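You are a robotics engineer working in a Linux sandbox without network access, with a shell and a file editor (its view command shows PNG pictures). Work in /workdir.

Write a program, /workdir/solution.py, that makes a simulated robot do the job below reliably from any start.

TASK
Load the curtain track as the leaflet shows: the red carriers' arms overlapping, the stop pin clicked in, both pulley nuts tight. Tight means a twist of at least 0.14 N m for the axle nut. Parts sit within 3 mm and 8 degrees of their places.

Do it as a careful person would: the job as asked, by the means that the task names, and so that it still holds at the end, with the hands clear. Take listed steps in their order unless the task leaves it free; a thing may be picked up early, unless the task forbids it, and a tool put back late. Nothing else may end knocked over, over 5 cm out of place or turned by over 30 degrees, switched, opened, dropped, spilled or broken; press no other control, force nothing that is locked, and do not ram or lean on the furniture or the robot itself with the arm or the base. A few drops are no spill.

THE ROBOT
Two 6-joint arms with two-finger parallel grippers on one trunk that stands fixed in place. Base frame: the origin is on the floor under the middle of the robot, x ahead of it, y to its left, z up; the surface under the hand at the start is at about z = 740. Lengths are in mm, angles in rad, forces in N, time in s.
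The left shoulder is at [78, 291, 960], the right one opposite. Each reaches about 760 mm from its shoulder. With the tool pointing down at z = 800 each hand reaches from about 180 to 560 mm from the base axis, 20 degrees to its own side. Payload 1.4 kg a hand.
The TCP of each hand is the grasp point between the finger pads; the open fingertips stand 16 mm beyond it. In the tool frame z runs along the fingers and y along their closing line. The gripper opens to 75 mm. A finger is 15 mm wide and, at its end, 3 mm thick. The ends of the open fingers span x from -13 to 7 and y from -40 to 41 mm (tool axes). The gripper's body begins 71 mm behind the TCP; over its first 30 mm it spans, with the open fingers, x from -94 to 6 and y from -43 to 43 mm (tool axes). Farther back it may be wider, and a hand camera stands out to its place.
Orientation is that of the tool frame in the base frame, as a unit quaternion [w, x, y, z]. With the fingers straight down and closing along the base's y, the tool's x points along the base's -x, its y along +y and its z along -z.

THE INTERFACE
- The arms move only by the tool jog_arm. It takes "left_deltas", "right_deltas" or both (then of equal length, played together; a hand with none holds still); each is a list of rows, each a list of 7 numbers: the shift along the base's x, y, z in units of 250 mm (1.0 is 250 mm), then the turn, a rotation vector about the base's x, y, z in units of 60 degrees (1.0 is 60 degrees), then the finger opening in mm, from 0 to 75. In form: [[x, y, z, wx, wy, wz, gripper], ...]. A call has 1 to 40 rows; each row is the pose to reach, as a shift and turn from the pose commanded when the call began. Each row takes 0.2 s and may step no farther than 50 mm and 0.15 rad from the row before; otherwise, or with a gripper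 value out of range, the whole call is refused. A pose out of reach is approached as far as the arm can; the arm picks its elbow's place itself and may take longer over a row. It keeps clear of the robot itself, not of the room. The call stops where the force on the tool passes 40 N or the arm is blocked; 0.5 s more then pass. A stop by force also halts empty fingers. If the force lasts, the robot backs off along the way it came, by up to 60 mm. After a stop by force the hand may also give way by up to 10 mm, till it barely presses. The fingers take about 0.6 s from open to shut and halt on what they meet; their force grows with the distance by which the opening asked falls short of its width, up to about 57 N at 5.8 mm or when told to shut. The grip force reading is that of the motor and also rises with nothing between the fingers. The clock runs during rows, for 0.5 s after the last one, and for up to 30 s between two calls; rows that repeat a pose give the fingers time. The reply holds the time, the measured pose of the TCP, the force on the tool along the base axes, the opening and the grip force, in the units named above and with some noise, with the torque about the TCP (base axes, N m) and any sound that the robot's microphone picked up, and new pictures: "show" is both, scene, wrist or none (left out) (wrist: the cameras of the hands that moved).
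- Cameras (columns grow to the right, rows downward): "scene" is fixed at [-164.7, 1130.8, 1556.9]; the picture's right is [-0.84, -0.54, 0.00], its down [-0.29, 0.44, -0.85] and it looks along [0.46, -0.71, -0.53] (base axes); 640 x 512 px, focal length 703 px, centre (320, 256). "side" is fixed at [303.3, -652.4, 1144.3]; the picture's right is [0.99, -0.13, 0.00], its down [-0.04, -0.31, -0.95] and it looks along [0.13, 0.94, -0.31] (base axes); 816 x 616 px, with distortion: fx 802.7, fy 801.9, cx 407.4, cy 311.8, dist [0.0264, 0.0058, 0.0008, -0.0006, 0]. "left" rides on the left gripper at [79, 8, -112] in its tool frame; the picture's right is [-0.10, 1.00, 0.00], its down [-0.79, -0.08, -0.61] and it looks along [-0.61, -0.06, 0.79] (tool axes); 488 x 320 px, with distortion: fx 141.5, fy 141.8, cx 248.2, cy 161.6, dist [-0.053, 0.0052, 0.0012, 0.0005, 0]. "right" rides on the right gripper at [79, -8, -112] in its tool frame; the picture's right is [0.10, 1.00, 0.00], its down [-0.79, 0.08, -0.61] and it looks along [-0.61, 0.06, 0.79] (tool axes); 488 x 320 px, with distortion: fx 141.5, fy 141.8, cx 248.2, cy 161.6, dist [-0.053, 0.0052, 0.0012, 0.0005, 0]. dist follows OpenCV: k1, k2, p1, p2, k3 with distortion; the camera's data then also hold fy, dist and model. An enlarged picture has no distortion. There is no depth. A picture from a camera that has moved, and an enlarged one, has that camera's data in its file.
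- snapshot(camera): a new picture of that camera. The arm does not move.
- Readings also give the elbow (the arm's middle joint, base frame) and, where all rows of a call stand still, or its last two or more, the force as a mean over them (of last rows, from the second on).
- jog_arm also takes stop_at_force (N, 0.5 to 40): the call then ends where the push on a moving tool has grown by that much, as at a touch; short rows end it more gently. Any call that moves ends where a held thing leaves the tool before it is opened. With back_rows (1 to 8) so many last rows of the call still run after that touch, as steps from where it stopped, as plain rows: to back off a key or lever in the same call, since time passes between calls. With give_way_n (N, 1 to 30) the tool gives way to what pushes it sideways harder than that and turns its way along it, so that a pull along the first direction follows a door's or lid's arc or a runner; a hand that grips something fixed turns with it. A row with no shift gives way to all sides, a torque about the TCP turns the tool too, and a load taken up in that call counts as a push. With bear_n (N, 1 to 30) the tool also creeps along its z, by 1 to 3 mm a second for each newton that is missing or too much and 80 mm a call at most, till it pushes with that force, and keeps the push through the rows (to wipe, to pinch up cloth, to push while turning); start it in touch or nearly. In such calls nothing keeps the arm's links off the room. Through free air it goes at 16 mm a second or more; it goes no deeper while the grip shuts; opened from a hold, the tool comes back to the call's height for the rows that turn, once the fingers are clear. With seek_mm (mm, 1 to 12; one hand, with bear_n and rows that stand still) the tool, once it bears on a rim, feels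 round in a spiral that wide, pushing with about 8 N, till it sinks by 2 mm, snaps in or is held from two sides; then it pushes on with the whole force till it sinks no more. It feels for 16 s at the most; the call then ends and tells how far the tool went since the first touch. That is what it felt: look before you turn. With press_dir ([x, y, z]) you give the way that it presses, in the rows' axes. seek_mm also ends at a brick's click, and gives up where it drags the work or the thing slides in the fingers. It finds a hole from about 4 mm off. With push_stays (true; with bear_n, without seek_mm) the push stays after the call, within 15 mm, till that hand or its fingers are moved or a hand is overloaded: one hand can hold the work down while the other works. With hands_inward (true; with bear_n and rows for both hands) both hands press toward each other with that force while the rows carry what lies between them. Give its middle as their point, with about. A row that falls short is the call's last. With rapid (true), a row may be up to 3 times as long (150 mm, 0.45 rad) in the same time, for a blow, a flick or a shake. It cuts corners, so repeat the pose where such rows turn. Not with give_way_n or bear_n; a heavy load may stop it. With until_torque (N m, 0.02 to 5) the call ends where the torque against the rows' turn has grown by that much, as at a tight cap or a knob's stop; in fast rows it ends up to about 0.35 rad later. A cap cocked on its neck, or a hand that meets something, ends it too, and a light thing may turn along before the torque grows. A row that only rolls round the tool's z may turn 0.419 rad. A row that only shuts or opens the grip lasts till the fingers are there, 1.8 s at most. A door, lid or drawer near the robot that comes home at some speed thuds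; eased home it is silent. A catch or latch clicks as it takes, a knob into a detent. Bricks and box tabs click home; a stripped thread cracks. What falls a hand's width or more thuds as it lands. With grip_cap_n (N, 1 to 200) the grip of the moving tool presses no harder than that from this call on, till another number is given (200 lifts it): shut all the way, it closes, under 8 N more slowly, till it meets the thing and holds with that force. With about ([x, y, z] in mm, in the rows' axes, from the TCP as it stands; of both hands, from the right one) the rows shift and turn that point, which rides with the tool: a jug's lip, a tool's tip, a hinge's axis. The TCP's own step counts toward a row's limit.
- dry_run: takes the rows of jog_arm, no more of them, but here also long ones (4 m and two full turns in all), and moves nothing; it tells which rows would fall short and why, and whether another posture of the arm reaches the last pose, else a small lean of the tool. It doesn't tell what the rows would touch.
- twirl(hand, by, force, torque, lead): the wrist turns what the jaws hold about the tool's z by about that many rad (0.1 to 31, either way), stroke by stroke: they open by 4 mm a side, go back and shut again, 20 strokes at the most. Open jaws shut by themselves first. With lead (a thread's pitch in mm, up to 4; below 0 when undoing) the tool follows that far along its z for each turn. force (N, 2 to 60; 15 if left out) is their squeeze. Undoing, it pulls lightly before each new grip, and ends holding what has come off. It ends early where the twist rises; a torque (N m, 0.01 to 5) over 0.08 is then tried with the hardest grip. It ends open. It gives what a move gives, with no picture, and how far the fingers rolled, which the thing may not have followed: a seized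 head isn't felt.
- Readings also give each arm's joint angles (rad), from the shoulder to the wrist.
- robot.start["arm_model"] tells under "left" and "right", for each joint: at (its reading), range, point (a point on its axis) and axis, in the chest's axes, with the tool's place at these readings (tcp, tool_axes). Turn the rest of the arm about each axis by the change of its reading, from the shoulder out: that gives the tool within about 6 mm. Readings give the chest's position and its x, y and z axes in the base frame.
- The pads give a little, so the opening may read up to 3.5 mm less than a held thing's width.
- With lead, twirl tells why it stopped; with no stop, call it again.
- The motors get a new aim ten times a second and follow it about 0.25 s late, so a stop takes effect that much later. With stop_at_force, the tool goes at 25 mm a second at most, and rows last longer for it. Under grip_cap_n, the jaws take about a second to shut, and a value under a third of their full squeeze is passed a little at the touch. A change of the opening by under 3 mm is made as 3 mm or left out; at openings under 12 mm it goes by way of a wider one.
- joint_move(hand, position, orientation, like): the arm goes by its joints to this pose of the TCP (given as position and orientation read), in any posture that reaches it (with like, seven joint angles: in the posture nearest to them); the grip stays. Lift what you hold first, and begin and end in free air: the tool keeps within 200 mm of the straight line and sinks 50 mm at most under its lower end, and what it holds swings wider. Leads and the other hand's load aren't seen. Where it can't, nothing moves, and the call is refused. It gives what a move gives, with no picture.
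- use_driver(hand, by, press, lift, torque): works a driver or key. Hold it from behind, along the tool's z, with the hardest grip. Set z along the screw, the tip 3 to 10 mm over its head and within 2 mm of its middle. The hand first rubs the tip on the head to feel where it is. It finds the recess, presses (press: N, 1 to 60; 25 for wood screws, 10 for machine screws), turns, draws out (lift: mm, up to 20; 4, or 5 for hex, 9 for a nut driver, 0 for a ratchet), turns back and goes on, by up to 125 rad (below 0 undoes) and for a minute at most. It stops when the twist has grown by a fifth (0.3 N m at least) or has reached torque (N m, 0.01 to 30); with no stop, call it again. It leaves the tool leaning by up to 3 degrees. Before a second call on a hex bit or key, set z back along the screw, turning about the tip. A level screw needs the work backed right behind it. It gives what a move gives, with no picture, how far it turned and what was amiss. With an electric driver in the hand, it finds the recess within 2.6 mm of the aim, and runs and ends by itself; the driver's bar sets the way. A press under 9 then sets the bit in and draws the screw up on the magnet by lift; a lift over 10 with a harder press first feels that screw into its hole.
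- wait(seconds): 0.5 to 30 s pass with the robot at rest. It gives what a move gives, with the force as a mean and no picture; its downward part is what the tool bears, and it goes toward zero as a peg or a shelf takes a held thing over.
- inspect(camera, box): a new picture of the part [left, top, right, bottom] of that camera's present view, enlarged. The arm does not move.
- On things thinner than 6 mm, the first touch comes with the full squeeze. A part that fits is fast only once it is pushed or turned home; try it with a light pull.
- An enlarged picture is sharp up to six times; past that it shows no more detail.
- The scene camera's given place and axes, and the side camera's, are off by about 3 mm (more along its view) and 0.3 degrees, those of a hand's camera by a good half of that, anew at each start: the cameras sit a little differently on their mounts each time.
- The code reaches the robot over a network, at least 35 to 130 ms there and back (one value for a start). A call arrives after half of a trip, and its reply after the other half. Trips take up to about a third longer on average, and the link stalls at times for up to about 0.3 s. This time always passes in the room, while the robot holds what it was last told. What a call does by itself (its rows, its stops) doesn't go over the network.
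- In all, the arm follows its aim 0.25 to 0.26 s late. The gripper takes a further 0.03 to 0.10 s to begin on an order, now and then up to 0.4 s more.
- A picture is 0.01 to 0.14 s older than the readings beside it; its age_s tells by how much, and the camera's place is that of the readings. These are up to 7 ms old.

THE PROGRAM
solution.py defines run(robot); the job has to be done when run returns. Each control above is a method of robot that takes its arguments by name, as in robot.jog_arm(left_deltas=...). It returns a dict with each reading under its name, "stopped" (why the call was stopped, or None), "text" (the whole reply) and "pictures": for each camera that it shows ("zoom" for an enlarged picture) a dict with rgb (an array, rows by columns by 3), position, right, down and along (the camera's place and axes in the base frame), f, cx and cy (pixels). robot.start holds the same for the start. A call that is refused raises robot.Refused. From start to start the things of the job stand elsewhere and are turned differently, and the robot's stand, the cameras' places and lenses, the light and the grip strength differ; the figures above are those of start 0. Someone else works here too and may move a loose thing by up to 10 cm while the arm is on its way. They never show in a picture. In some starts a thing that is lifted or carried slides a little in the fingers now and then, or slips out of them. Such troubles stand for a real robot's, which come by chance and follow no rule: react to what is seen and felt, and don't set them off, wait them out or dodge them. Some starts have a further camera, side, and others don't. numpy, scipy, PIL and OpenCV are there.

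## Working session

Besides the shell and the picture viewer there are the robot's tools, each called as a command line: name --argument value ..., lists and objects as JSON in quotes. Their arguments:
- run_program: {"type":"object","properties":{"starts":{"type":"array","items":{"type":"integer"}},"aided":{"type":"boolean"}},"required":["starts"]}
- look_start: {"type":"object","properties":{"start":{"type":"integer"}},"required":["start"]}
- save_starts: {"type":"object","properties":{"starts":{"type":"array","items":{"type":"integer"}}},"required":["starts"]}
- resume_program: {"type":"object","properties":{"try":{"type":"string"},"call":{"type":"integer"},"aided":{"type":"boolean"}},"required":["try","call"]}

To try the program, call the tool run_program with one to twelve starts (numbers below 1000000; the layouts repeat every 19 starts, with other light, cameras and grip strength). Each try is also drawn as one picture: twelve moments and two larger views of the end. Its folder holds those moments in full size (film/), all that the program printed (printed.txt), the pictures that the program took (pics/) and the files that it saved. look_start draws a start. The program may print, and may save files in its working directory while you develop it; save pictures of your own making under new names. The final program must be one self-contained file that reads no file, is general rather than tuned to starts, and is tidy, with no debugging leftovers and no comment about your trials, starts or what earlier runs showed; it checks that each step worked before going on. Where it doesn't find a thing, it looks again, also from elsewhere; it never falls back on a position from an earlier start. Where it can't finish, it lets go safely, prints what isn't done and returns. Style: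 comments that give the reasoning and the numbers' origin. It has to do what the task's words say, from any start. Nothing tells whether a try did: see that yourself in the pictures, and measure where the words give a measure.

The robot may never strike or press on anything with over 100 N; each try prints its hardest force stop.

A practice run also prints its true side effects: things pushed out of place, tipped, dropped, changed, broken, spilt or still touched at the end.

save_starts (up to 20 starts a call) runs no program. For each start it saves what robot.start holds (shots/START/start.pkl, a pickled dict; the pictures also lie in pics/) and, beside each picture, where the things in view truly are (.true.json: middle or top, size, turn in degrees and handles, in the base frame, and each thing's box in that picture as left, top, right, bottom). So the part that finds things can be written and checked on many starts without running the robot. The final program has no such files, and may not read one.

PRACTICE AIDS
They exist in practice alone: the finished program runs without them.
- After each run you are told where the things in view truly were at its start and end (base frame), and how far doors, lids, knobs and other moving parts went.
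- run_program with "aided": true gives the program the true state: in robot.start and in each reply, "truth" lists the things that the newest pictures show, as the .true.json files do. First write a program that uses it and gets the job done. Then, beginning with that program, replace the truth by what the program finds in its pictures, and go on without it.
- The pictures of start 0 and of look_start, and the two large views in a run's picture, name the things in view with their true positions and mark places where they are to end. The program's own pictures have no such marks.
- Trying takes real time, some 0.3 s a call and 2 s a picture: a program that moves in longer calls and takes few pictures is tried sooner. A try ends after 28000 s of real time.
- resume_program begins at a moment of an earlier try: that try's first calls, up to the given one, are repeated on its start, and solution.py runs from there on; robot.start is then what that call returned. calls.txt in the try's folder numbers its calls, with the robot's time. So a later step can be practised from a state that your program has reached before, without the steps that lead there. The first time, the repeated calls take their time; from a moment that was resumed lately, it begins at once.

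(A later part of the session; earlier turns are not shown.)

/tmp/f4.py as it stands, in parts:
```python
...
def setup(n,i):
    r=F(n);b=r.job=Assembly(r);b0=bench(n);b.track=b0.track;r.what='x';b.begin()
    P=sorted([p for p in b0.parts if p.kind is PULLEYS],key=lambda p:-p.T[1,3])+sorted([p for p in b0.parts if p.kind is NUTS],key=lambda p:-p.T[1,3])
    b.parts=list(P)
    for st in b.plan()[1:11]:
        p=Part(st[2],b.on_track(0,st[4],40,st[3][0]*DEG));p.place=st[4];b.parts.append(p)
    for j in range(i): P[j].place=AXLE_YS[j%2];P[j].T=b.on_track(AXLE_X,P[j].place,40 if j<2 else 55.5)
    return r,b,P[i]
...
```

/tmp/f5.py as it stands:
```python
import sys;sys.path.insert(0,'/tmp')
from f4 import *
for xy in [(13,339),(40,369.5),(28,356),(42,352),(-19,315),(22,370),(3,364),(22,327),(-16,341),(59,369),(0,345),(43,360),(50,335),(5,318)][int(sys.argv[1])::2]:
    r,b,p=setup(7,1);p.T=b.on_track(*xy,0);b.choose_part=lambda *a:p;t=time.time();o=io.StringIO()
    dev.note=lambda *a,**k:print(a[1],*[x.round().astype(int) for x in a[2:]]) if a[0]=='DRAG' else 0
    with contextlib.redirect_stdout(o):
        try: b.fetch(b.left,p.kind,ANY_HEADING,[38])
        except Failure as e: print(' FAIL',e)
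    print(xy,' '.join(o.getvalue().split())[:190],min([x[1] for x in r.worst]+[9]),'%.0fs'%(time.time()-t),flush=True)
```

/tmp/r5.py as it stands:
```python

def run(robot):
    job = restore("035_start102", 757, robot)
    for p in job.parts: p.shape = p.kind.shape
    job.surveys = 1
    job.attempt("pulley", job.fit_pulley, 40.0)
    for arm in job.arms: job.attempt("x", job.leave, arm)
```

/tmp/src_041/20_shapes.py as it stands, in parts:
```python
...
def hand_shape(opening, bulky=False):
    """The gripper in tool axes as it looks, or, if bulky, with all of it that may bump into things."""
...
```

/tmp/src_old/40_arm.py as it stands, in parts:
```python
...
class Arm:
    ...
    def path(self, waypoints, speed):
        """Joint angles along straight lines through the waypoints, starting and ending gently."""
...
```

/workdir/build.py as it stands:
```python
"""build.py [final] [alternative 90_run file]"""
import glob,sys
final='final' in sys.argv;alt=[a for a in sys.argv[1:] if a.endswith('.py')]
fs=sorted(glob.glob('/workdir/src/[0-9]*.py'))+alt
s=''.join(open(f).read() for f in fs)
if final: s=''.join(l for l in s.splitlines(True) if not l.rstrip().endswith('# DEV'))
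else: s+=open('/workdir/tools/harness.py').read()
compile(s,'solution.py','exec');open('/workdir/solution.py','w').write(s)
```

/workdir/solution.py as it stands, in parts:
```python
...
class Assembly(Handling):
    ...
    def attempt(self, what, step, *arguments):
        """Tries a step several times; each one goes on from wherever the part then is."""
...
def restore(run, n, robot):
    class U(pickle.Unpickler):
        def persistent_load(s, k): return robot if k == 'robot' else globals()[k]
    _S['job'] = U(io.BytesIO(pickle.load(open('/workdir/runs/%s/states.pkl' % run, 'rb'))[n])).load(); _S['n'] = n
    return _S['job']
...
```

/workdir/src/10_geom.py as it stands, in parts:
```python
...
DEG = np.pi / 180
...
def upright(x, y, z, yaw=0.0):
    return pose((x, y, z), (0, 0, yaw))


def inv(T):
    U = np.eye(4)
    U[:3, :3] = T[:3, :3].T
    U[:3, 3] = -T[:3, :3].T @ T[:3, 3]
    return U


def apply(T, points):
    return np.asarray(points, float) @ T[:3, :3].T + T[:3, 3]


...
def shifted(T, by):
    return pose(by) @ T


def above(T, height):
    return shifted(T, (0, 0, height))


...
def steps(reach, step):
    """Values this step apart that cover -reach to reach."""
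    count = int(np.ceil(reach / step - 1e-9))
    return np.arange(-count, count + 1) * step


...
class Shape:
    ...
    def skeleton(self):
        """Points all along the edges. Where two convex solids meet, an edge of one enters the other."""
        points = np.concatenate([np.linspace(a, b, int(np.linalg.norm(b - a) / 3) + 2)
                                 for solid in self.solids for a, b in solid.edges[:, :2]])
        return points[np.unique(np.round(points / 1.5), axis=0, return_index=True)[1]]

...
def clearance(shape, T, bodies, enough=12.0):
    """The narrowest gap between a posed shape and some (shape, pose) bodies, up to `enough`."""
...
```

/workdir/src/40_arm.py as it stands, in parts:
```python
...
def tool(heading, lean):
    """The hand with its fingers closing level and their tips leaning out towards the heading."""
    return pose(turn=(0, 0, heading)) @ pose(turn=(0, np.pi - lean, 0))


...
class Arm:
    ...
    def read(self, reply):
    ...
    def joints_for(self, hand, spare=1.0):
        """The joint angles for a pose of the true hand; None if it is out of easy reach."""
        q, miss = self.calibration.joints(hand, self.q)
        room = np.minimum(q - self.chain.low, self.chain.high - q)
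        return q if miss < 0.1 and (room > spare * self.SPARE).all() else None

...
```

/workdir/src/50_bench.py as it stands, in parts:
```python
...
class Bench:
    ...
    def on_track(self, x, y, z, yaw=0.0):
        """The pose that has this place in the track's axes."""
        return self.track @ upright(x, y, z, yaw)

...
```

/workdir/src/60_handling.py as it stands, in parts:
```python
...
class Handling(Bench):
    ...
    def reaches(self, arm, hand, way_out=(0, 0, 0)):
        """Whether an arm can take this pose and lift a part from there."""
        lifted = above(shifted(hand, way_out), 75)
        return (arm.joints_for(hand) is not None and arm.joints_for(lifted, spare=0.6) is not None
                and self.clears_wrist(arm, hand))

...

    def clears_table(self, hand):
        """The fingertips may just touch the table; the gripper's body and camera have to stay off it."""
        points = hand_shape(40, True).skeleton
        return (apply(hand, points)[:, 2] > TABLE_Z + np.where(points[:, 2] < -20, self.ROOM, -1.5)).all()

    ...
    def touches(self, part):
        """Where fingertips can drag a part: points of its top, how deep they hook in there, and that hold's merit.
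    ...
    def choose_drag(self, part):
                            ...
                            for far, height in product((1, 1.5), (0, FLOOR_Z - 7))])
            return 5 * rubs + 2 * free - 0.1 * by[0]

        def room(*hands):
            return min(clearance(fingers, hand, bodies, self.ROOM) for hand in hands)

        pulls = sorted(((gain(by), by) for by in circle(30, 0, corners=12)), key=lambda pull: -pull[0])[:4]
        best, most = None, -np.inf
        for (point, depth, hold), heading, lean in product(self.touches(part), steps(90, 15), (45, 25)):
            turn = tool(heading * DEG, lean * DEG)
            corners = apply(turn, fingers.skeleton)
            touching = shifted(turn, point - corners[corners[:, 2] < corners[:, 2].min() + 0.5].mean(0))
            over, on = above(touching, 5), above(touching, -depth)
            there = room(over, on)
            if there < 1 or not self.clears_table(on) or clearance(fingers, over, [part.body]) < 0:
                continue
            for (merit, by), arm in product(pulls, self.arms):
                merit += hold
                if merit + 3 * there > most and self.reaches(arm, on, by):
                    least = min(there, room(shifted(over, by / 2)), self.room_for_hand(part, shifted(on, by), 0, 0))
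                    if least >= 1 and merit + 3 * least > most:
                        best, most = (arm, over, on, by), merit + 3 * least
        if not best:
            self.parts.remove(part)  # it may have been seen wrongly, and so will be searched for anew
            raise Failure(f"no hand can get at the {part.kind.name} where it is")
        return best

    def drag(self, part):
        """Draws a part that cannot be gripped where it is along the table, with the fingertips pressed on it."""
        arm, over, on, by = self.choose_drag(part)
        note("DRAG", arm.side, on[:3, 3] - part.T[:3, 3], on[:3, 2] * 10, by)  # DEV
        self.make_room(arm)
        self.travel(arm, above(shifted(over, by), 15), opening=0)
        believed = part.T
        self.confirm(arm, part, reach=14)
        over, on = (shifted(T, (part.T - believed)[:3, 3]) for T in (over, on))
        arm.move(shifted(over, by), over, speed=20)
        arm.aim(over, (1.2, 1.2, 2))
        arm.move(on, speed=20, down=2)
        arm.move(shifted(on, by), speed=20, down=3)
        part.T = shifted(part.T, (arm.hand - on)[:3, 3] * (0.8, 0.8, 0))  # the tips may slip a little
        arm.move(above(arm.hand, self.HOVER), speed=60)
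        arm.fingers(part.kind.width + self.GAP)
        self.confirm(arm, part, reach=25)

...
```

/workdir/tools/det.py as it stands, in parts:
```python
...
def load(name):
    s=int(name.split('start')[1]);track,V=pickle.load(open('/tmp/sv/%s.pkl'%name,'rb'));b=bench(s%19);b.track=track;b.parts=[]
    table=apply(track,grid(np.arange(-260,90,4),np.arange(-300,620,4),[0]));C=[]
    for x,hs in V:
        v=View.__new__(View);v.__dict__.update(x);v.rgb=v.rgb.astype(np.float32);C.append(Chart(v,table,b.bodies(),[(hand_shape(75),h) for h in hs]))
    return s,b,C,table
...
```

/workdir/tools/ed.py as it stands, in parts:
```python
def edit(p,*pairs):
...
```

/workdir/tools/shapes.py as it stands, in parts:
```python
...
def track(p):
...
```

```bash
cd /workdir && cp -r src /tmp/src_042 && cat /tmp/f4.py && cat tools/ed.py && cat tools/fake.py | head -120; python - <<'E'
import pickle
s=pickle.load(open('/workdir/runs/042_start214/log.pkl','rb'))[0][2]
print(s['arm_model']['left']['range'])
E
grep -n "no longer" -B12 -A30 runs/042_start214/dev.txt | cut -c1-170 | head -70
```

```text
import sys;sys.path.insert(0,'/workdir/tools')
import fake
from fake import *
fake.CHECK=1
rng=np.random.default_rng(int(sys.argv[1]))
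import io,contextlib
def setup(n,i):
    r=F(n);b=r.job=Assembly(r);b0=bench(n);b.track=b0.track;r.what='x';b.begin()
    P=sorted([p for p in b0.parts if p.kind is PULLEYS],key=lambda p:-p.T[1,3])+sorted([p for p in b0.parts if p.kind is NUTS],key=lambda p:-p.T[1,3])
    b.parts=list(P)
    for st in b.plan()[1:11]:
        p=Part(st[2],b.on_track(0,st[4],40,st[3][0]*DEG));p.place=st[4];b.parts.append(p)
    for j in range(i): P[j].place=AXLE_YS[j%2];P[j].T=b.on_track(AXLE_X,P[j].place,40 if j<2 else 55.5)
    return r,b,P[i]
if __name__=='__main__':
  ok=0
  for k in range(int(sys.argv[2])):
    n=rng.integers(19);r,b,p=setup(n,k%4)
    for _ in range(999):
        a=rng.uniform(0,6.28);T=shifted(p.T,rng.uniform(60,100)*np.array([np.cos(a),np.sin(a),0]))
        if clearance(p.shape,T,b.bodies(but=[p]))>3 and T[0,3]>350 and (T[0,3]<660 or T[1,3]>470): break
    p.T=T;b.choose_part=lambda *a:p;t=time.time();o=io.StringIO()
    with contextlib.redirect_stdout(o):
        try: b.fetch(b.left,p.kind,ANY_HEADING,[38])
        except Failure as e: print(' FAIL',e)
    w=[x[1] for x in r.worst]
    if o.getvalue() or (w and min(w)<0): print(p.kind.name,apply(inv(b.track),T[:3,3])[:2].round(),' '.join(o.getvalue().split())[:120],min(w+[9]),'%.0fs'%(time.time()-t),flush=True)
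    else: ok+=1
  print('plain',ok)
def edit(p,*pairs):
    p='/workdir/'+p;s=open(p).read()
    for x in pairs:
        if len(x)==2:
            assert x[0] in s,(p,x[0]);s=s.replace(*x)
        else:
            a=s.index(x[0]);b=s.index(x[1],a) if x[1] else len(s);s=s[:a]+x[2]+s[b:]
    open(p,'w').write(s)
"""a kinematic stand-in for the robot with perfect sight: catches slips of the pen, reach and planning trouble
fake.py layout [seed]  (seed scatters the parts by up to 10 cm)"""
import sys;sys.path.insert(0,'/workdir/tools')
import dev,time,traceback
from dev import *
Rot=Rotation
class F:
    class Refused(Exception): pass
    def __init__(s,n):
        s.start=pickle.load(open(f'/workdir/shots/{n}/start.pkl','rb'));s.A={h:Arm(s,h) for h in('left','right')};s.r=dict(s.start,pictures={},text='click',stopped=None);s.t=0;s.n=0;s.worst=[]
    def joint_move(s,**k): return dict(s.r)
    def wait(s,**k): return dict(s.r)
    def jog_arm(s,**k):
        s.n+=1
        for h,a in s.A.items():
            rows=k.get(h+'_deltas')
            if rows is None: continue
            P=a.command;s.t+=.6+.2*len(rows);b=s.job;held=b.held_by(getattr(b,h))
            for r in rows:
                T=pose(turn=np.array(r[3:6])*np.pi/3)@a.command;T[:3,3]=a.command[:3,3]+250*np.array(r[:3])
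                assert np.linalg.norm(T[:3,3]-P[:3,3])<50 and np.linalg.norm(turn_of(inv(P)@T))<.15,(T[:3,3]-P[:3,3],turn_of(inv(P)@T));P=T
                a.q,ok=a.chain.solve(T,a.q);assert ok
                op=r[6]
                near=[p for p in b.parts if np.linalg.norm(apply(T@p.in_hand if p.holder else p.T,(0,0,p.kind.grip_z))-apply(T,(1,0,9)))<10]
                g=getattr(s,'taking',None)
                if g and (g[0].holder or np.linalg.norm((g[0].T@g[1].T-T)[:3,3])<8): near=[g[0]];op=max(op,g[1].width-.8)
                elif near: op=max(op,near[0].kind.width-.8)
                if CHECK:
                    c=clearance(hand_shape(round(op),True),T,b.bodies(but=near),4)
                    if held and held.place is None: c=min(c,clearance(held.shape,T@held.in_hand,b.bodies(but=[held])[1:],4))
                    if c<2: s.worst.append((s.what,round(float(c),1)))
            a.command=T;x=Rot.from_matrix(T[:3,:3]).as_quat()
            s.r.update({h+'_position':T[:3,3].tolist(),h+'_orientation':[x[3],*x[:3]],h+'_joint angles':np.insert(a.q,2,0).tolist(),h+'_opening':op,h+'_wrist_torque':[0,0,.4]})
        return dict(s.r)
    def snapshot(s,camera): return dict(text='',pictures={camera:s.start['pictures'][camera]})
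    def inspect(s,camera,box): return dict(text='',pictures={'zoom':s.start['pictures'][camera]})
CHECK=os.environ.get('CHECK')
Arm.FRICTION=Arm.FRICTION*0;Arm.bearing=lambda s,q,d:0*q
for n in('sight_track','sight_part','measure_mount'): setattr(Bench,n,lambda *a,**k:True)
Bench.look=lambda s,p:s.place_of(p)
def _sp(s,arm,p,d,r):
    if p.kind is NUTS and p.place: p.T=above(p.T,-1)
    if p.kind is PINS and p.place: p.T=s.on_track(0,PIN_HOLE_Y,PIN_HOME_Z)
    return True
Bench.sight_part=_sp
Bench.find_track=lambda *a:True
Handling.survey=lambda s,*a:None
_po=Handling.set_down
def po(s,part,*a): print('   pass_on',part.kind.name,part.T[:2,3],round(yaw_of(part.T)/DEG),end=' ');_po(s,part,*a);print('->',part.T[:2,3])
Handling.set_down=po
_tk=Handling.take
def tk(s,part,arm,g): s.robot.taking=(part,g);_tk(s,part,arm,g)
Handling.take=tk
_dr=Handling.drag
def dr(s,part): print('   drag',part.T[:2,3],end=' ');_dr(s,part);print('->',part.T[:2,3])
Handling.drag=dr
def go(n,change=None):
    r=F(n);b=r.job=Assembly(r);b0=bench(n);b.track,b.parts=b0.track,b0.parts;t=time.time()
    if change: change(b)
    todo=b.plan();r.what=''
    while todo:
        r.what=todo[0][0]
        if not b.attempt(*todo[0]): break
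        todo.pop(0)
    for a in b.arms: b.leave(a)
    print(n,'left:',[x[0] for x in todo[:1]],'sim %.0f calls %d cpu %.0f'%(r.t,r.n,time.time()-t),{k:min(v for a,v in r.worst if a==k) for k,_ in r.worst},flush=True)
if __name__=='__main__':
    for n in (map(int,sys.argv[1:]) if sys.argv[1:] else range(19)): go(n)
[[-2.58309, 3.01942], [-1.53589, 2.05949], [0.0, 0.0], [0.03491, 3.05433], [-1.53589, 1.53589], [0.03491, 3.10669], [-2.05949, 2.05949]]
891-791 863s   fingers 60.00 60.10 
892-792 864s   move 5 [-0.2 0.3 -1.6] [-0.2 -0.7 0.1] 
893-793 866s   move 2 [-0.8 -0.2 -1.3] [1.6 -0.3 0.1] 
894-795 866s sight left [0.5 0.2 0.7 0.1 0.2 -0.0] 0.83 847 #369
895-795 866s part [0.0 0.1 0.1 0.2 0.3 0.0] 0.75 88 #370
896-795 866s PULLEY [52.0 330.1 40.1] 
897-795 866s STEP pulley 2 
898-797 868s TAKE left pulley [519.5 380.8 740.0] 1.19 5.52 16.00 6.00 
899-798 871s   move 3 [1.3 0.5 0.8] [1.0 -0.3 0.3] 
900-799 874s   move 9 [0.9 -0.8 -1.0] [-0.1 0.0 0.5] 
901-801 874s sight left [0.1 0.8 0.3 0.0 0.1 -0.1] 0.76 333 #371
902-801 874s part [-9.8 -5.0 0.0 -0.0 -0.0 -3.1] 0.08 238 #372
903:801 874s FAILURE a pulley is no longer where it was 
904-804 878s   move 3 [0.9 0.7 2.6] [1.3 0.4 -1.3] 
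905-805 880s   move 10 [1.4 -1.6 1.9] [-0.4 -0.2 -1.3] 
906-806 883s   move 10 [0.8 1.5 2.0] [-3.3 -1.2 -1.7] 
907-808 883s sight right [-0.1 0.7 -0.5 -0.2 0.1 0.0] 0.74 395 #373
908-809 888s   move 18 [0.6 -1.3 -1.3] [-1.9 -0.6 -1.0] 
909-811 888s sight right [0.4 0.4 0.6 -0.0 -0.0 0.1] 0.69 260 #374
910-812 893s   move 18 [1.7 0.2 1.6] [0.5 0.6 0.2] 
911-813 895s   move 6 [-0.5 1.8 -0.5] [-1.4 0.3 -0.6] 
912-815 895s sight left [-0.9 0.2 -0.8 0.0 -0.1 0.1] 0.82 399 #375
913-816 898s   move 7 [-0.3 0.9 -1.2] [-1.5 0.7 -0.5] 
914-818 898s sight left [-0.3 0.2 -0.6 -0.2 0.1 0.0] 0.83 456 #376
915-819 903s   move 16 [-0.3 0.4 -3.8] [-1.1 0.3 -1.5] 
916-821 903s sight left [-0.8 -0.6 -0.9 -0.2 0.1 0.0] 0.87 626 #377
917-822 908s   move 16 [-0.1 -0.2 -2.9] [-1.8 -1.1 -0.9] 
918-824 908s sight left [0.8 0.3 -1.1 0.1 0.0 0.1] 0.82 331 #378
919-825 911s   move 8 [1.1 -0.3 -1.1] [0.6 -0.6 0.2] 
920-827 911s sight left [1.4 0.9 0.5 -0.0 0.2 -0.1] 0.79 432 #379
921-828 913s   move 6 [0.4 -0.5 2.9] [1.4 0.5 -1.2] 
922-830 913s sight left [-1.4 -0.2 -1.0 0.1 0.3 0.1] 0.80 643 #380
923-831 916s   move 6 [-1.4 -0.8 -2.9] [-1.2 1.5 0.9] 
924-833 916s sight left [-1.3 -0.5 -1.2 0.1 0.4 -0.1] 0.82 895 #381
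925-834 919s   move 6 [-0.4 -0.6 -1.9] [-1.1 1.9 0.1] 
926-836 919s sight left [-0.6 0.2 0.4 0.1 0.2 0.1] 0.81 685 #382
927-836 919s spot 6 [581.6 376.5 739.1] 0.45 0.10 3.54 0.77 
928-836 919s FAILURE no hand can get at the pulley where it is 
929-839 950s   move 13 [-1.2 -1.3 -0.2] [-1.0 -1.2 0.0] 
930-840 953s   move 11 [0.9 0.1 -0.6] [-2.7 -1.2 -1.2] 
931-842 953s sight right [-0.5 0.5 -0.2 0.1 0.1 -0.0] 0.75 349 #383
932-843 959s   move 24 [1.4 -0.9 1.9] [0.1 0.4 -0.1] 
933-845 959s sight right [0.5 0.8 -0.2 -0.1 0.1 -0.2] 0.71 523 #384
```

```bash
cd /workdir && python - <<'E'
import sys;sys.path.insert(0,'tools')
from ed import edit
edit('src/60_handling.py',
("""        for (point, depth, hold), heading, lean in product(self.touches(part), steps(90, 15), (45, 25)):
            turn = tool(heading * DEG, lean * DEG)
""","""        # Lean and roll; rolled onto their flat side, the fingers reach farthest under the track.
        postures = (45, 0), (25, 0), (55, 90), (55, -90)
        for (lean, roll), (point, depth, hold), heading in product(postures, self.touches(part), steps(90, 15)):
            turn = tool(heading * DEG, lean * DEG) @ upright(0, 0, 0, roll * DEG)
"""),
("""                merit += hold
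""","""                merit += hold - abs(roll) / 10
"""),
("on[:3, 2] * 10, by)  # DEV","on[:3, 2] * 10, on[:3, 0] * 10, by)  # DEV"))
E
python build.py; export OMP_NUM_THREADS=1; sed -i 's/(5,318)\]/(5,318),(4,324),(15,315),(35,320),(30,340)]/; s/\[:190\]/[:330]/' /tmp/f5.py; (timeout 550 python /tmp/f5.py 0 > /tmp/o0 & timeout 550 python /tmp/f5.py 1 > /tmp/o1; wait); cat /tmp/o0 /tmp/o1
```

```text
(13, 339) drag [590. 384.5] FAIL no hand can get at the pulley where it is 9 32s
(28, 356) drag [605. 401.5] left [ 5 17 29] [ 5 -5 -7] [-5 5 -7] [15 27 0] -> [617.27 422.76] drag [617.27 422.76] left [ 0 0 26] [ 4 1 -9] [-9 -2 -4] [ 0 31 0] -> [617.26 447.31] -4.7 43s
(-19, 315) drag [558. 360.5] left [-19 9 29] [ 7 0 -7] [-7 0 -7] [-27 15 0] -> [536.74 372.77] 0.0 34s
(3, 364) drag [580. 409.5] left [-11 16 29] [ 7 -2 -7] [-7 2 -7] [ 0 31 0] -> [579.99 434.05] 0.0 19s
(-16, 341) pass_on pulley [561. 386.5] 0 -> [497. 410.5] 0.4 32s
(0, 345) pass_on pulley [577. 390.5] 0 -> [497. 385.5] -0.9 24s
(50, 335) drag [627. 380.5] FAIL no hand can get at the pulley where it is 9 18s
(4, 324) drag [581. 369.5] FAIL no hand can get at the pulley where it is 9 35s
(35, 320) drag [612. 365.5] FAIL no hand can get at the pulley where it is 9 25s
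(40, 369.5) drag [617. 415.] left [-10 19 29] [ 5 -5 -7] [-5 5 -7] [15 27 0] -> [629.27 436.26] pass_on pulley [629.27 436.26] 0 -> [496.98 435.49] 0.0 41s
(42, 352) drag [619. 397.5] left [-10 19 29] [ 5 -5 -7] [-5 5 -7] [ 0 31 0] -> [619. 422.05] drag [619. 422.05] left [ 0 0 26] [ 4 1 -9] [-9 -2 -4] [ 0 31 0] -> [618.99 446.6 ] -4.7 57s
(22, 370) drag [599. 415.5] left [ 5 17 29] [ 5 -5 -7] [-5 5 -7] [ 0 31 0] -> [599. 440.05] pass_on pulley [599. 440.05] 0 -> [496.98 435.49] 0.0 38s
(22, 327) drag [599. 372.5] FAIL no hand can get at the pulley where it is 9 27s
(59, 369) drag [636. 414.5] left [-10 19 29] [ 5 -5 -7] [-5 5 -7] [-15 27 0] -> [623.72 435.76] pass_on pulley [623.72 435.76] 0 -> [496.98 435.49] 0.0 28s
(43, 360) drag [620. 405.5] left [-10 19 29] [ 5 -5 -7] [-5 5 -7] [ 0 31 0] -> [620. 430.05] drag [620. 430.05] left [-4 4 25] [ 5 -5 -7] [-5 5 -7] [-15 27 0] -> [607.72 451.3 ] -3.0 34s
(5, 318) drag [582. 363.5] FAIL no hand can get at the pulley where it is 9 41s
(15, 315) drag [592. 360.5] FAIL no hand can get at the pulley where it is 9 32s
(30, 340) drag [607. 385.5] FAIL no hand can get at the pulley where it is 9 24s
```

```bash
cd /workdir && cat > /tmp/g1.py <<'E'
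import sys;sys.path.insert(0,'/tmp');sys.argv=['x','0']
from f4 import *
np.set_printoptions(precision=2,suppress=True,linewidth=160)
r,b,p=setup(7,1);p.T=b.on_track(4,324,0)
bodies,fingers=b.bodies(but=[p]),hand_shape(0,True)
print([ (apply(inv(b.track),t[0]).round(),t[1],t[2]) for t in b.touches(p)][:17])
for y in (324,339):
  for roll in (0,60,90,105,-60,-90,-105):
    for lean in (45,50,55,60,65):
      out=[]
      for heading in (-30,-15,0,15,30):
        turn=tool(heading*DEG,lean*DEG)@upright(0,0,0,roll*DEG);c=apply(turn,fingers.skeleton);tip=c[fingers.skeleton[:,2]>10]
        best=None
        for x in range(-24,20,2):
            T=shifted(turn,apply(b.track,(x,y,14))-tip[tip[:,2]<tip[:,2].min()+.5].mean(0))
            if min(clearance(fingers,above(T,h),bodies,6) for h in (0,3))<1: break
            best=x,T
        if best: out.append('%d%s%s%s'%(best[0],'' if b.clears_table(best[1]) else 'T','' if b.left.joints_for(best[1]) is not None else 'J','' if b.reaches(b.left,best[1],(-30,0,0)) else 'R'))
        else: out.append('-')
      print(y,roll,lean,out)
E
OMP_NUM_THREADS=1 python /tmp/g1.py
```

```text
[(array([  4., 324.,  14.]), 4, 24), (array([ 19., 318.,  14.]), 0, 16), (array([ 13., 337.,  14.]), 0, 16), (array([ -2., 339.,  14.]), 0, 16), (array([ -9., 333.,  14.]), 0, 16), (array([-11., 318.,  14.]), 0, 16), (array([ -9., 315.,  14.]), 0, 16), (array([ -2., 309.,  14.]), 0, 16), (array([ 14., 312.,  14.]), 0, 16), (array([ 25., 324.,  14.]), 0, 6.4), (array([ 20., 337.,  14.]), 0, 6.4), (array([  4., 345.,  14.]), 0, 6.4), (array([-12., 337.,  14.]), 0, 6.4), (array([-17., 324.,  14.]), 0, 6.4), (array([ -9., 308.,  14.]), 0, 6.4), (array([  4., 303.,  14.]), 0, 6.4), (array([ 17., 308.,  14.]), 0, 6.4)]
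324 0 45 ['-', '-', '-', '-', '-']
324 0 50 ['-', '-', '-', '-', '-']
324 0 55 ['-', '-', '-24', '-24', '-']
324 0 60 ['-', '-', '-24T', '-24T', '-24T']
324 0 65 ['-', '-', '-22T', '-22T', '-22T']
324 60 45 ['-16', '-20', '-24', '-', '-']
324 60 50 ['-14', '-18', '-22', '-', '-']
324 60 55 ['-14', '-18', '-20', '-24', '-']
324 60 60 ['-12', '-16', '-20', '-22', '-']
324 60 65 ['-10T', '-14T', '-18T', '-', '-']
324 90 45 ['-16JR', '-14', '-20', '-', '-']
324 90 50 ['-14JR', '-10', '-20', '-', '-']
324 90 55 ['-12TJR', '-10T', '-20T', '-', '-']
324 90 60 ['-10TJR', '-6T', '-18T', '-', '-']
324 90 65 ['-', '-', '-18T', '-', '-']
324 105 45 ['-20JR', '-18JR', '-16', '-', '-']
324 105 50 ['-', '-16JR', '-14', '-', '-']
324 105 55 ['-', '-14TJR', '-12T', '-', '-']
324 105 60 ['-', '-', '-14T', '-', '-']
324 105 65 ['-', '-', '-', '-', '-']
324 -60 45 ['-', '-', '-24', '-20', '-16']
324 -60 50 ['-', '-', '-22', '-18', '-14']
324 -60 55 ['-', '-24', '-20', '-18', '-14']
324 -60 60 ['-', '-22', '-20', '-16', '-12']
324 -60 65 ['-24T', '-22T', '-18T', '-14T', '-10T']
324 -90 45 ['-24', '-18', '-12', '-14', '-16']
324 -90 50 ['-22', '-16', '-10', '-10', '-14']
324 -90 55 ['-20T', '-14T', '-6T', '-8T', '-12T']
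324 -90 60 ['-18T', '-10T', '-4T', '-6T', '-8T']
324 -90 65 ['-16T', '-8T', '0T', '-', '-']
324 -105 45 ['-18', '-12', '-14', '-18', '-20JR']
324 -105 50 ['-16', '-10', '-12', '-16', '-']
324 -105 55 ['-14T', '-8T', '-12T', '-14T', '-']
324 -105 60 ['-12T', '-6T', '-10T', '-', '-']
324 -105 65 ['-10T', '-4T', '-', '-', '-']
339 0 45 ['-', '-', '-', '-', '-']
339 0 50 ['-', '-', '-', '-', '-']
339 0 55 ['-', '-', '-24', '-24', '-']
339 0 60 ['-24T', '-', '-24T', '-24T', '-24T']
339 0 65 ['-22T', '-', '-22T', '-22T', '-22T']
339 60 45 ['-16', '-20', '-24', '-', '-']
339 60 50 ['-14', '-18', '-22', '-', '-']
339 60 55 ['-14', '-18', '-20', '-24', '-']
339 60 60 ['-12', '-16', '-20', '-22', '-']
339 60 65 ['-10T', '-14T', '-18T', '-', '-24T']
339 90 45 ['-16JR', '-14', '-12', '-20', '-']
339 90 50 ['-14JR', '-10', '-10', '-22', '-']
339 90 55 ['-12TJR', '-10T', '-6T', '-22T', '-']
339 90 60 ['-', '-6T', '-4T', '-22T', '-']
339 90 65 ['-', '-', '-2T', '-22T', '-']
339 105 45 ['-20JR', '-18JR', '-16', '-12', '-']
339 105 50 ['-', '-16JR', '-14', '-16', '-']
339 105 55 ['-', '-', '-12T', '-16T', '-']
339 105 60 ['-', '-', '-10T', '-18T', '-']
339 105 65 ['-', '-', '-', '-18T', '-']
339 -60 45 ['-', '-', '-24', '-20', '-16']
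339 -60 50 ['-', '-', '-22', '-18', '-14']
339 -60 55 ['-', '-24', '-20', '-18', '-14']
339 -60 60 ['-', '-22', '-20', '-16', '-12']
339 -60 65 ['-24T', '-22T', '-18T', '-14T', '-10T']
339 -90 45 ['-24', '-18', '-12', '-14', '-16']
339 -90 50 ['-22', '-16', '-10', '-10', '-14']
339 -90 55 ['-20T', '-14T', '-6T', '-8T', '-12T']
339 -90 60 ['-16T', '-10T', '-4T', '-6T', '-8T']
339 -90 65 ['-12T', '-6T', '0T', '-2T', '-']
339 -105 45 ['-18', '-12', '-14', '-18', '-20JR']
339 -105 50 ['-14', '-10', '-12', '-16', '-18JR']
339 -105 55 ['-12T', '-8T', '-12T', '-14T', '-']
339 -105 60 ['-8T', '-6T', '-10T', '-', '-']
339 -105 65 ['-6T', '-4T', '-6T', '-', '-']
```

```bash
cd /workdir && python - <<'E'
import sys;sys.path.insert(0,'tools')
from ed import edit
edit('src/60_handling.py',
("(55, 90), (55, -90)","(60, 90), (60, -90)"),
("def clears_table(self, hand):","def clears_table(self, hand, opening=40):"),
("points = hand_shape(40, True).skeleton","points = hand_shape(opening, True).skeleton"),
("not self.clears_table(on) or","not self.clears_table(on, 0) or"))
E
python build.py; export OMP_NUM_THREADS=1; (timeout 570 python /tmp/f5.py 0 > /tmp/o0 & timeout 570 python /tmp/f5.py 1 > /tmp/o1; wait); cat /tmp/o0 /tmp/o1
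```

```text
(13, 339) drag [590. 384.5] FAIL no hand can get at the pulley where it is 9 33s
(28, 356) drag [605. 401.5] left [ 5 17 29] [ 5 -5 -7] [-5 5 -7] [15 27 0] -> [617.27 422.76] drag [617.27 422.76] left [ 0 0 26] [ 4 1 -9] [-9 -2 -4] [ 0 31 0] -> [617.26 447.31] -4.7 56s
(-19, 315) drag [558. 360.5] left [-19 9 29] [ 7 0 -7] [-7 0 -7] [-27 15 0] -> [536.74 372.77] 0.0 34s
(3, 364) drag [580. 409.5] left [-11 16 29] [ 7 -2 -7] [-7 2 -7] [ 0 31 0] -> [579.99 434.05] 0.0 19s
(-16, 341) pass_on pulley [561. 386.5] 0 -> [497. 410.5] 0.4 20s
(0, 345) pass_on pulley [577. 390.5] 0 -> [497. 385.5] -0.9 21s
(50, 335) drag [627. 380.5] FAIL no hand can get at the pulley where it is 9 17s
(4, 324) drag [581. 369.5] FAIL no hand can get at the pulley where it is 9 28s
(35, 320) drag [612. 365.5] FAIL no hand can get at the pulley where it is 9 27s
(40, 369.5) drag [617. 415.] left [-10 19 29] [ 5 -5 -7] [-5 5 -7] [15 27 0] -> [629.27 436.26] pass_on pulley [629.27 436.26] 0 -> [496.98 435.49] 0.0 45s
(42, 352) drag [619. 397.5] left [-10 19 29] [ 5 -5 -7] [-5 5 -7] [ 0 31 0] -> [619. 422.05] drag [619. 422.05] left [ 0 0 26] [ 4 1 -9] [-9 -2 -4] [ 0 31 0] -> [618.99 446.6 ] -4.7 62s
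(22, 370) drag [599. 415.5] left [ 5 17 29] [ 5 -5 -7] [-5 5 -7] [ 0 31 0] -> [599. 440.05] pass_on pulley [599. 440.05] 0 -> [496.98 435.49] 0.0 41s
(22, 327) drag [599. 372.5] FAIL no hand can get at the pulley where it is 9 32s
(59, 369) drag [636. 414.5] left [-10 19 29] [ 5 -5 -7] [-5 5 -7] [-15 27 0] -> [623.72 435.76] pass_on pulley [623.72 435.76] 0 -> [496.98 435.49] 0.0 48s
(43, 360) drag [620. 405.5] left [-10 19 29] [ 5 -5 -7] [-5 5 -7] [ 0 31 0] -> [620. 430.05] drag [620. 430.05] left [-4 4 25] [ 5 -5 -7] [-5 5 -7] [-15 27 0] -> [607.72 451.3 ] -3.0 48s
(5, 318) drag [582. 363.5] FAIL no hand can get at the pulley where it is 9 30s
(15, 315) drag [592. 360.5] FAIL no hand can get at the pulley where it is 9 23s
(30, 340) drag [607. 385.5] FAIL no hand can get at the pulley where it is 9 23s
```

```bash
cd /workdir && python - <<'E'
import sys;sys.path.insert(0,'tools')
from ed import edit
edit('src/60_handling.py',
("""            corners = apply(turn, fingers.skeleton)
            touching = shifted(turn, point - corners[corners[:, 2] < corners[:, 2].min() + 0.5].mean(0))
""","""            tips = apply(turn, fingers.skeleton[fingers.skeleton[:, 2] > 0])
            touching = shifted(turn, point - tips[tips[:, 2] < tips[:, 2].min() + 0.5].mean(0))
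"""))
E
python build.py; export OMP_NUM_THREADS=1; cp /tmp/f5.py /tmp/f6.py; python - <<'E'
import re
s=open('/tmp/f6.py').read()
s=re.sub(r"for xy in \[.*?\]\[","for xy in [(13,339),(4,324),(5,318),(15,315),(22,327),(30,340),(-5,313),(10,350),(18,345),(-10,325)][",s)
open('/tmp/f6.py','w').write(s)
E
(timeout 570 python /tmp/f6.py 0 > /tmp/o0 & timeout 570 python /tmp/f6.py 1 > /tmp/o1; wait); cat /tmp/o0 /tmp/o1
```

```text
(13, 339) drag [590. 384.5] left [-32 0 24] [ 9 0 -5] [ 0 10 0] [-31 0 0] -> [565.49 384.29] pass_on pulley [565.49 384.29] 0 -> [497. 385.5] -1.5 54s
(5, 318) drag [582. 363.5] left [-26 -6 24] [ 9 0 -5] [ 0 -10 0] [-27 15 0] -> [560.74 375.77] drag [560.74 375.77] left [-21 -6 29] [ 7 0 -7] [-7 0 -7] [-31 0 0] -> [536.19 375.76] -0.2 60s
(22, 327) drag [599. 372.5] FAIL no hand can get at the pulley where it is 9 19s
(-5, 313) drag [572. 358.5] left [-26 -3 24] [ 8 -2 -5] [ -3 -10 0] [-27 15 0] -> [550.74 370.77] pass_on pulley [550.74 370.77] 0 -> [497. 385.5] -0.2 54s
(18, 345) drag [595. 390.5] left [-8 29 24] [ 6 -6 -5] [-7 -7 0] [15 27 0] -> [607.27 411.76] drag [607.27 411.76] left [-11 18 29] [ 6 -4 -7] [-6 4 -7] [ 0 31 0] -> [607.27 436.31] pass_on pulley [607.27 436.31] 0 -> [496.98 435.49] -0.2 49s
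(4, 324) drag [581. 369.5] left [-26 -6 24] [ 9 0 -5] [ 0 -10 0] [-27 15 0] -> [559.74 381.77] drag [559.74 381.77] left [-21 -6 29] [ 7 0 -7] [-7 0 -7] [-31 0 0] -> [535.19 381.76] -0.2 80s
(15, 315) drag [592. 360.5] left [-32 0 24] [ 9 0 -5] [ 0 -10 0] [-27 15 0] -> [570.74 372.77] drag [570.74 372.77] left [-25 9 24] [ 9 0 -5] [ 0 -10 0] [-27 15 0] -> [549.48 385.03] -0.2 60s
(30, 340) drag [607. 385.5] left [ 6 24 24] [ 6 -6 -5] [-7 -7 0] [ 0 31 0] -> [607. 410.05] drag [607. 410.05] left [-11 18 29] [ 6 -4 -7] [-6 4 -7] [15 27 0] -> [619.27 431.31] drag [619.27 431.31] left [-4 4 25] [ 5 -5 -7] [-5 5 -7] [-15 27 0] -> [607. 452.56] -3.0 53s
(10, 350) drag [587. 395.5] left [-14 23 24] [ 6 -6 -5] [-7 -7 0] [ 0 31 0] -> [587. 420.05] drag [587. 420.05] left [ 6 16 29] [ 5 -5 -7] [-5 5 -7] [ 0 31 0] -> [587. 444.6] -0.2 40s
(-10, 325) drag [567. 370.5] left [-24 12 24] [ 8 -2 -5] [ -3 -10 0] [-27 15 0] -> [545.74 382.77] -0.2 31s
```

```bash
cd /workdir && cat > /tmp/r6.py <<'E'

def run(robot):
    job = restore("042_start214", 801, robot)
    for p in job.parts: p.shape = p.kind.shape
    job.attempt("pulley", job.fit_pulley, 40.0)
    for arm in job.arms: job.attempt("x", job.leave, arm)
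E
python build.py /tmp/r6.py && python -c "
import ast;ast.parse(open('solution.py').read())" && sed -n 799,804p runs/042_start214/calls.txt | cut -c1-150
```

```text
799 873.8 s jog_arm
800 873.9 s snapshot
801 874.0 s inspect
802 875.3 s joint_move
803 876.1 s joint_move
804 877.7 s jog_arm
```

resume_program --try "042_start214" --call 801

```text
start 214: the program ran to its end; ended at 1109 s after 112 calls; force stops 0; side effects: none; picture: runs/043_start214/film.png
truly, at the start (base frame, mm): curtain glider middle [413.0, 160.0, 767.0], turned -105.0 degrees; curtain glider middle [362.0, 52.0, 767.0], turned -93.0 degrees; curtain glider middle [535.0, 50.0, 767.0], turned -73.0 degrees; curtain glider middle [454.0, -145.0, 767.0], turned -110.0 degrees; master carrier middle [405.0, 241.0, 767.0], turned -66.0 degrees; master carrier middle [516.0, 256.0, 767.0], turned 63.0 degrees; curtain glider middle [490.0, 142.0, 767.0], turned -101.0 degrees; curtain glider middle [449.0, 69.0, 767.0], turned -78.0 degrees; curtain glider middle [588.0, -48.0, 767.0], turned -79.0 degrees; curtain glider middle [463.0, 17.0, 767.0], turned -95.0 degrees; cord pulley middle [519.0, 374.0, 747.0], turned -110.0 degrees; cord pulley middle [582.0, 515.0, 747.0], turned -72.0 degrees; stop pin middle [602.0, -130.0, 763.0], turned -90.0 degrees; axle nut middle [422.0, 394.0, 747.0], turned -155.0 degrees; axle nut middle [371.0, 454.0, 747.0], turned 148.0 degrees
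truly, at the end (base frame, mm): curtain glider middle [576.0, 389.0, 808.0], turned -91.0 degrees; curtain glider middle [577.0, 298.0, 808.0], turned -89.0 degrees; curtain glider middle [577.0, 178.0, 808.0], turned -89.0 degrees; curtain glider middle [578.0, 84.0, 808.0], turned -90.0 degrees; master carrier middle [578.0, 248.0, 808.0], turned -90.0 degrees; master carrier middle [577.0, 227.0, 808.0], turned 90.0 degrees; curtain glider middle [576.0, 359.0, 808.0], turned -91.0 degrees; curtain glider middle [577.0, 328.0, 808.0], turned -89.0 degrees; curtain glider middle [576.0, 116.0, 808.0], turned -90.0 degrees; curtain glider middle [577.0, 146.0, 808.0], turned -90.0 degrees; cord pulley middle [629.0, 84.0, 788.0], turned -127.0 degrees; cord pulley middle [630.0, 375.0, 788.0], turned -83.0 degrees; stop pin middle [577.0, 66.0, 793.0], turned -39.0 degrees; axle nut middle [422.0, 394.0, 747.0], turned -155.0 degrees; axle nut middle [371.0, 454.0, 747.0], turned 148.0 degrees
```

```bash
cd /workdir && grep -n "DRAG" -A200 runs/043_start214/dev.txt | cut -c1-150 | head -90
```

```text
26:836 920s DRAG left [-26.0 -6.1 23.9] [8.7 0.0 -5.0] [-0.0 -10.0 -0.0] [-26.6 15.3 0.0] 
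27-837 948s   move 18 [0.4 -1.6 -0.7] [0.0 0.2 -1.0] 
28-839 948s sight left [0.5 -0.6 0.6 -0.1 -0.5 -0.2] 0.79 617 #11
29-839 948s part [-0.3 -0.5 -0.3 -0.1 0.3 0.8] 0.64 193 #12
30-840 953s   move 14 [0.1 0.7 0.4] [-0.1 -0.3 -0.3] 
31-840 953s   aim 0 [0.1 0.7 0.4] [-0.1 -0.3 -0.3] 
32-841 954s   move 3 [-1.5 1.6 -1.8] [0.0 -0.4 0.9] 
33-842 957s   move 9 [-9.5 -2.0 -13.7] [0.8 0.8 -0.3] 
34-843 958s   move 5 [-0.0 0.2 2.0] [1.0 0.0 -1.0] 
35-844 960s   fingers 64.00 63.90 
36-846 960s sight left [0.4 -0.4 -1.0 -0.1 -0.1 -0.2] 0.82 538 #13
37-846 960s part [15.0 -5.8 -0.1 -0.0 0.1 -1.6] 0.72 160 #14
38:846 960s DRAG left [-24.6 11.4 23.9] [7.5 -4.3 -5.0] [-5.0 -8.7 -0.0] [-30.7 0.0 0.0] 
39-847 991s   move 5 [0.0 0.3 1.9] [0.0 -0.5 -0.6] 
40-848 994s   move 10 [2.4 1.8 -0.2] [-0.6 -0.4 0.0] 
41-850 994s sight left [0.7 0.2 1.3 0.0 0.5 0.0] 0.72 674 #15
42-850 994s part [0.3 0.3 -0.3 -0.0 0.2 -0.1] 0.75 181 #16
43-851 999s   move 14 [-0.3 0.7 2.1] [-0.9 -0.3 0.8] 
44-852 1000s   aim 1 [-0.5 0.6 1.8] [-0.3 0.2 0.1] 
45-853 1001s   move 3 [-1.5 0.9 -2.8] [-1.7 -0.2 0.2] 
46-854 1003s   move 9 [-7.9 -2.8 -13.8] [0.2 0.5 -0.7] 
47-855 1005s   move 5 [-0.1 -0.1 0.6] [0.5 0.4 -0.9] 
48-856 1006s   fingers 64.00 64.00 
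49-858 1006s sight left [0.5 -0.4 -0.2 -0.2 0.0 -0.1] 0.81 659 #17
50-858 1006s part [31.2 0.2 0.2 -0.0 0.1 -0.9] 0.77 129 #18
51:858 1006s DRAG left [-24.6 11.4 24.0] [7.5 -4.3 -5.0] [-5.0 -8.7 -0.0] [-30.7 0.0 0.0] 
52-859 1036s   move 5 [-0.5 -0.0 1.8] [0.5 1.2 -0.7] 
53-860 1038s   move 6 [-0.2 -0.3 -1.6] [-1.4 -0.9 -0.7] 
54-862 1038s sight left [0.1 -0.4 -0.8 -0.0 0.1 0.1] 0.76 674 #19
55-862 1038s part [-0.4 -0.0 -0.2 -0.0 0.1 0.2] 0.81 212 #20
56-863 1043s   move 14 [0.1 1.0 1.2] [-1.4 0.0 0.6] 
57-863 1043s   aim 0 [0.2 1.0 1.2] [-1.4 0.0 0.6] 
58-864 1044s   move 3 [-1.2 0.8 -1.6] [-1.4 -0.1 2.0] 
59-865 1046s   move 9 [-0.5 -0.0 -1.3] [-0.6 -0.3 1.6] 
60-866 1048s   move 5 [-0.7 -0.6 -0.9] [1.1 0.2 -0.6] 
61-867 1050s   fingers 64.00 64.50 
62-869 1050s sight left [0.5 -0.2 0.7 -0.1 0.0 -0.0] 0.81 692 #21
63-869 1050s part [0.9 0.6 -0.0 -0.0 0.0 -1.1] 0.83 143 #22
64-869 1050s TAKE left pulley [543.6 383.4 739.3] 2.08 4.65 9.00 6.00 
65-870 1057s   move 4 [0.7 0.5 -0.4] [0.8 0.3 -0.2] 
66-871 1060s   move 15 [-1.3 1.2 -0.6] [-0.3 -0.3 1.1] 
67-873 1060s sight left [-0.2 -0.8 0.4 0.2 0.2 0.0] 0.72 637 #23
68-873 1060s part [0.4 -0.6 -0.2 0.0 0.0 -3.1] 0.80 252 #24
69-874 1063s   move 3 [0.8 -1.1 -0.4] [-0.1 -0.5 0.4] 
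70-875 1064s   aim 1 [0.6 -0.5 -0.4] [-1.0 -0.1 -0.5] 
71-876 1065s   move 4 [-0.8 -1.1 -0.4] [1.1 -0.4 1.5] 
72-878 1065s sight left [0.1 0.5 -0.1 0.0 0.1 -0.0] 0.73 327 #25
73-878 1065s part [0.3 0.2 -0.0 -0.1 0.0 -1.4] 0.66 374 #26
74-878 1065s   aim 0 [-1.2 -0.9 -0.4] [1.1 -0.4 1.5] 
75-879 1069s   fingers 0 45.10 
76-880 1070s   move 5 [1.9 -2.0 0.3] [1.3 0.0 -0.7] 
77-880 1070s   aim 0 [1.9 -2.0 0.3] [1.3 0.0 -0.7] 
78-881 1072s   move 6 [0.2 -1.4 0.5] [-0.4 0.3 -0.1] 
79-883 1072s sight left [1.0 1.5 -0.2 0.1 -0.1 0.0] 0.76 690 #27
80-883 1072s held [1.2 -0.2 0.5 -0.1 0.1 0.3] 0.81 302 #28
81-883 1072s AT [-50.4 330.3 69.7] [0.5 0.4] -2.24 
82-884 1075s   move 4 [-2.6 -1.2 -2.0] [-0.6 -0.4 -0.7] 
83-885 1078s   move 10 [-2.9 0.2 -1.9] [-1.5 0.8 -0.2] 
84-886 1080s   move 4 [-1.5 0.7 -1.2] [0.3 0.3 -1.0] 
85-887 1082s   move 8 [-1.9 -0.9 -0.8] [0.8 -0.1 0.1] 
86-889 1082s sight left [0.4 -0.3 -0.2 0.0 -0.3 0.1] 0.81 397 #29
87-889 1082s held [0.2 0.0 -0.1 -0.0 -0.0 0.3] 0.76 299 #30
88-889 1082s AT [49.8 39.0 81.1] [-0.0 -0.2] -21.23 
89-890 1084s   move 3 [-2.3 -0.6 -1.2] [-0.2 0.5 0.1] 
90-891 1085s   aim 1 [0.0 0.1 -0.6] [-0.9 0.1 -0.5] 
91-893 1085s sight left [0.4 -0.4 0.1 0.1 -0.1 0.1] 0.82 425 #31
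92-893 1085s held [0.0 -0.0 -0.0 -0.0 -0.0 0.3] 0.75 227 #32
93-893 1085s AT [51.7 39.8 71.3] [-0.2 -0.3] -20.48 
94-894 1088s   move 4 [-1.5 -0.7 1.1] [0.2 -0.7 0.6] 
95-896 1089s   aim 2 [0.6 -0.4 2.0] [0.2 1.4 0.5] 
96-898 1089s sight left [-0.2 -0.0 1.2 -0.1 0.1 0.2] 0.78 607 #33
97-898 1089s held [-0.0 -0.0 0.0 -0.1 -0.1 0.1] 0.79 104 #34
98-898 1089s AT [53.4 39.4 55.8] [-0.9 -0.7] -21.42 
99-899 1092s   aim 1 [0.7 0.1 -2.2] [1.1 -0.6 0.2] 
100-901 1092s sight left [-0.4 -0.0 -1.0 0.1 0.1 -0.2] 0.85 661 #35
101-901 1092s held [-0.1 0.0 0.0 0.1 0.0 0.1] 0.78 104 #36
102-901 1092s AT [52.2 40.2 53.3] [-0.3 -0.3] -19.97 
103-902 1095s   move 4 [0.2 -1.2 -0.5] [-4.1 1.7 0.5] 
104-903 1096s   fingers 60.00 59.70 
105-904 1098s   move 5 [0.1 0.0 -2.3] [0.9 -1.1 -1.2] 
106-905 1099s   move 2 [1.4 -2.1 5.6] [-2.9 0.4 0.2] 
107-907 1099s sight left [0.3 -0.1 0.4 -0.2 -0.2 0.1] 0.82 649 #37
108-907 1099s part [-0.2 -0.3 0.0 -0.1 -0.0 -0.0] 0.81 66 #38
109-907 1099s PULLEY [51.8 39.7 40.0] 
110-907 1099s STEP x 
111-910 1103s   move 3 [-1.8 0.4 -7.1] [-2.6 1.2 -0.5] 
112-911 1107s   move 15 [1.4 2.2 4.0] [0.5 -0.5 0.3] 
113-911 1107s STEP x 
114-913 1109s END real 719 cpu 113 
```

```bash
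cd /workdir && python build.py /tmp/r5.py && python -c "
import ast;ast.parse(open('solution.py').read())"
```

```text
(no output)
```

resume_program --try "035_start102" --call 757

```text
start 102: the program ran to its end; ended at 1586 s after 274 calls; force stops 0; side effects: none; picture: runs/044_start102/film.png
truly, at the start (base frame, mm): curtain glider middle [414.0, 141.0, 767.0], turned -109.0 degrees; curtain glider middle [367.0, 59.0, 767.0], turned -86.0 degrees; curtain glider middle [528.0, 19.0, 767.0], turned -118.0 degrees; curtain glider middle [466.0, -156.0, 767.0], turned -72.0 degrees; master carrier middle [533.0, 238.0, 767.0], turned -122.0 degrees; master carrier middle [430.0, 247.0, 767.0], turned 92.0 degrees; curtain glider middle [508.0, 158.0, 767.0], turned -67.0 degrees; curtain glider middle [419.0, 74.0, 767.0], turned -91.0 degrees; curtain glider middle [491.0, 74.0, 767.0], turned -66.0 degrees; curtain glider middle [564.0, -60.0, 767.0], turned -60.0 degrees; cord pulley middle [510.0, 388.0, 747.0], turned -82.0 degrees; cord pulley middle [497.0, 530.0, 747.0], turned -73.0 degrees; stop pin middle [602.0, -130.0, 763.0], turned -90.0 degrees; axle nut middle [424.0, 370.0, 747.0], turned -152.0 degrees; axle nut middle [400.0, 424.0, 747.0], turned 171.0 degrees
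truly, at the end (base frame, mm): curtain glider middle [577.0, 358.0, 808.0], turned -90.0 degrees; curtain glider middle [578.0, 178.0, 808.0], turned -91.0 degrees; curtain glider middle [577.0, 146.0, 808.0], turned -91.0 degrees; curtain glider middle [577.0, 84.0, 808.0], turned -91.0 degrees; master carrier middle [577.0, 247.0, 808.0], turned -90.0 degrees; master carrier middle [577.0, 227.0, 808.0], turned 90.0 degrees; curtain glider middle [576.0, 389.0, 808.0], turned -91.0 degrees; curtain glider middle [578.0, 297.0, 808.0], turned -90.0 degrees; curtain glider middle [577.0, 327.0, 808.0], turned -90.0 degrees; curtain glider middle [576.0, 115.0, 808.0], turned -91.0 degrees; cord pulley middle [629.0, 85.0, 788.0], turned -78.0 degrees; cord pulley middle [629.0, 375.0, 788.0], turned -100.0 degrees; stop pin middle [577.0, 66.0, 793.0], turned -33.0 degrees; axle nut middle [424.0, 370.0, 747.0], turned -152.0 degrees; axle nut middle [400.0, 424.0, 747.0], turned 171.0 degrees
pulley: the pulley cannot be gripped as it has to be
pulley: the pulley cannot be gripped as it has to be
```

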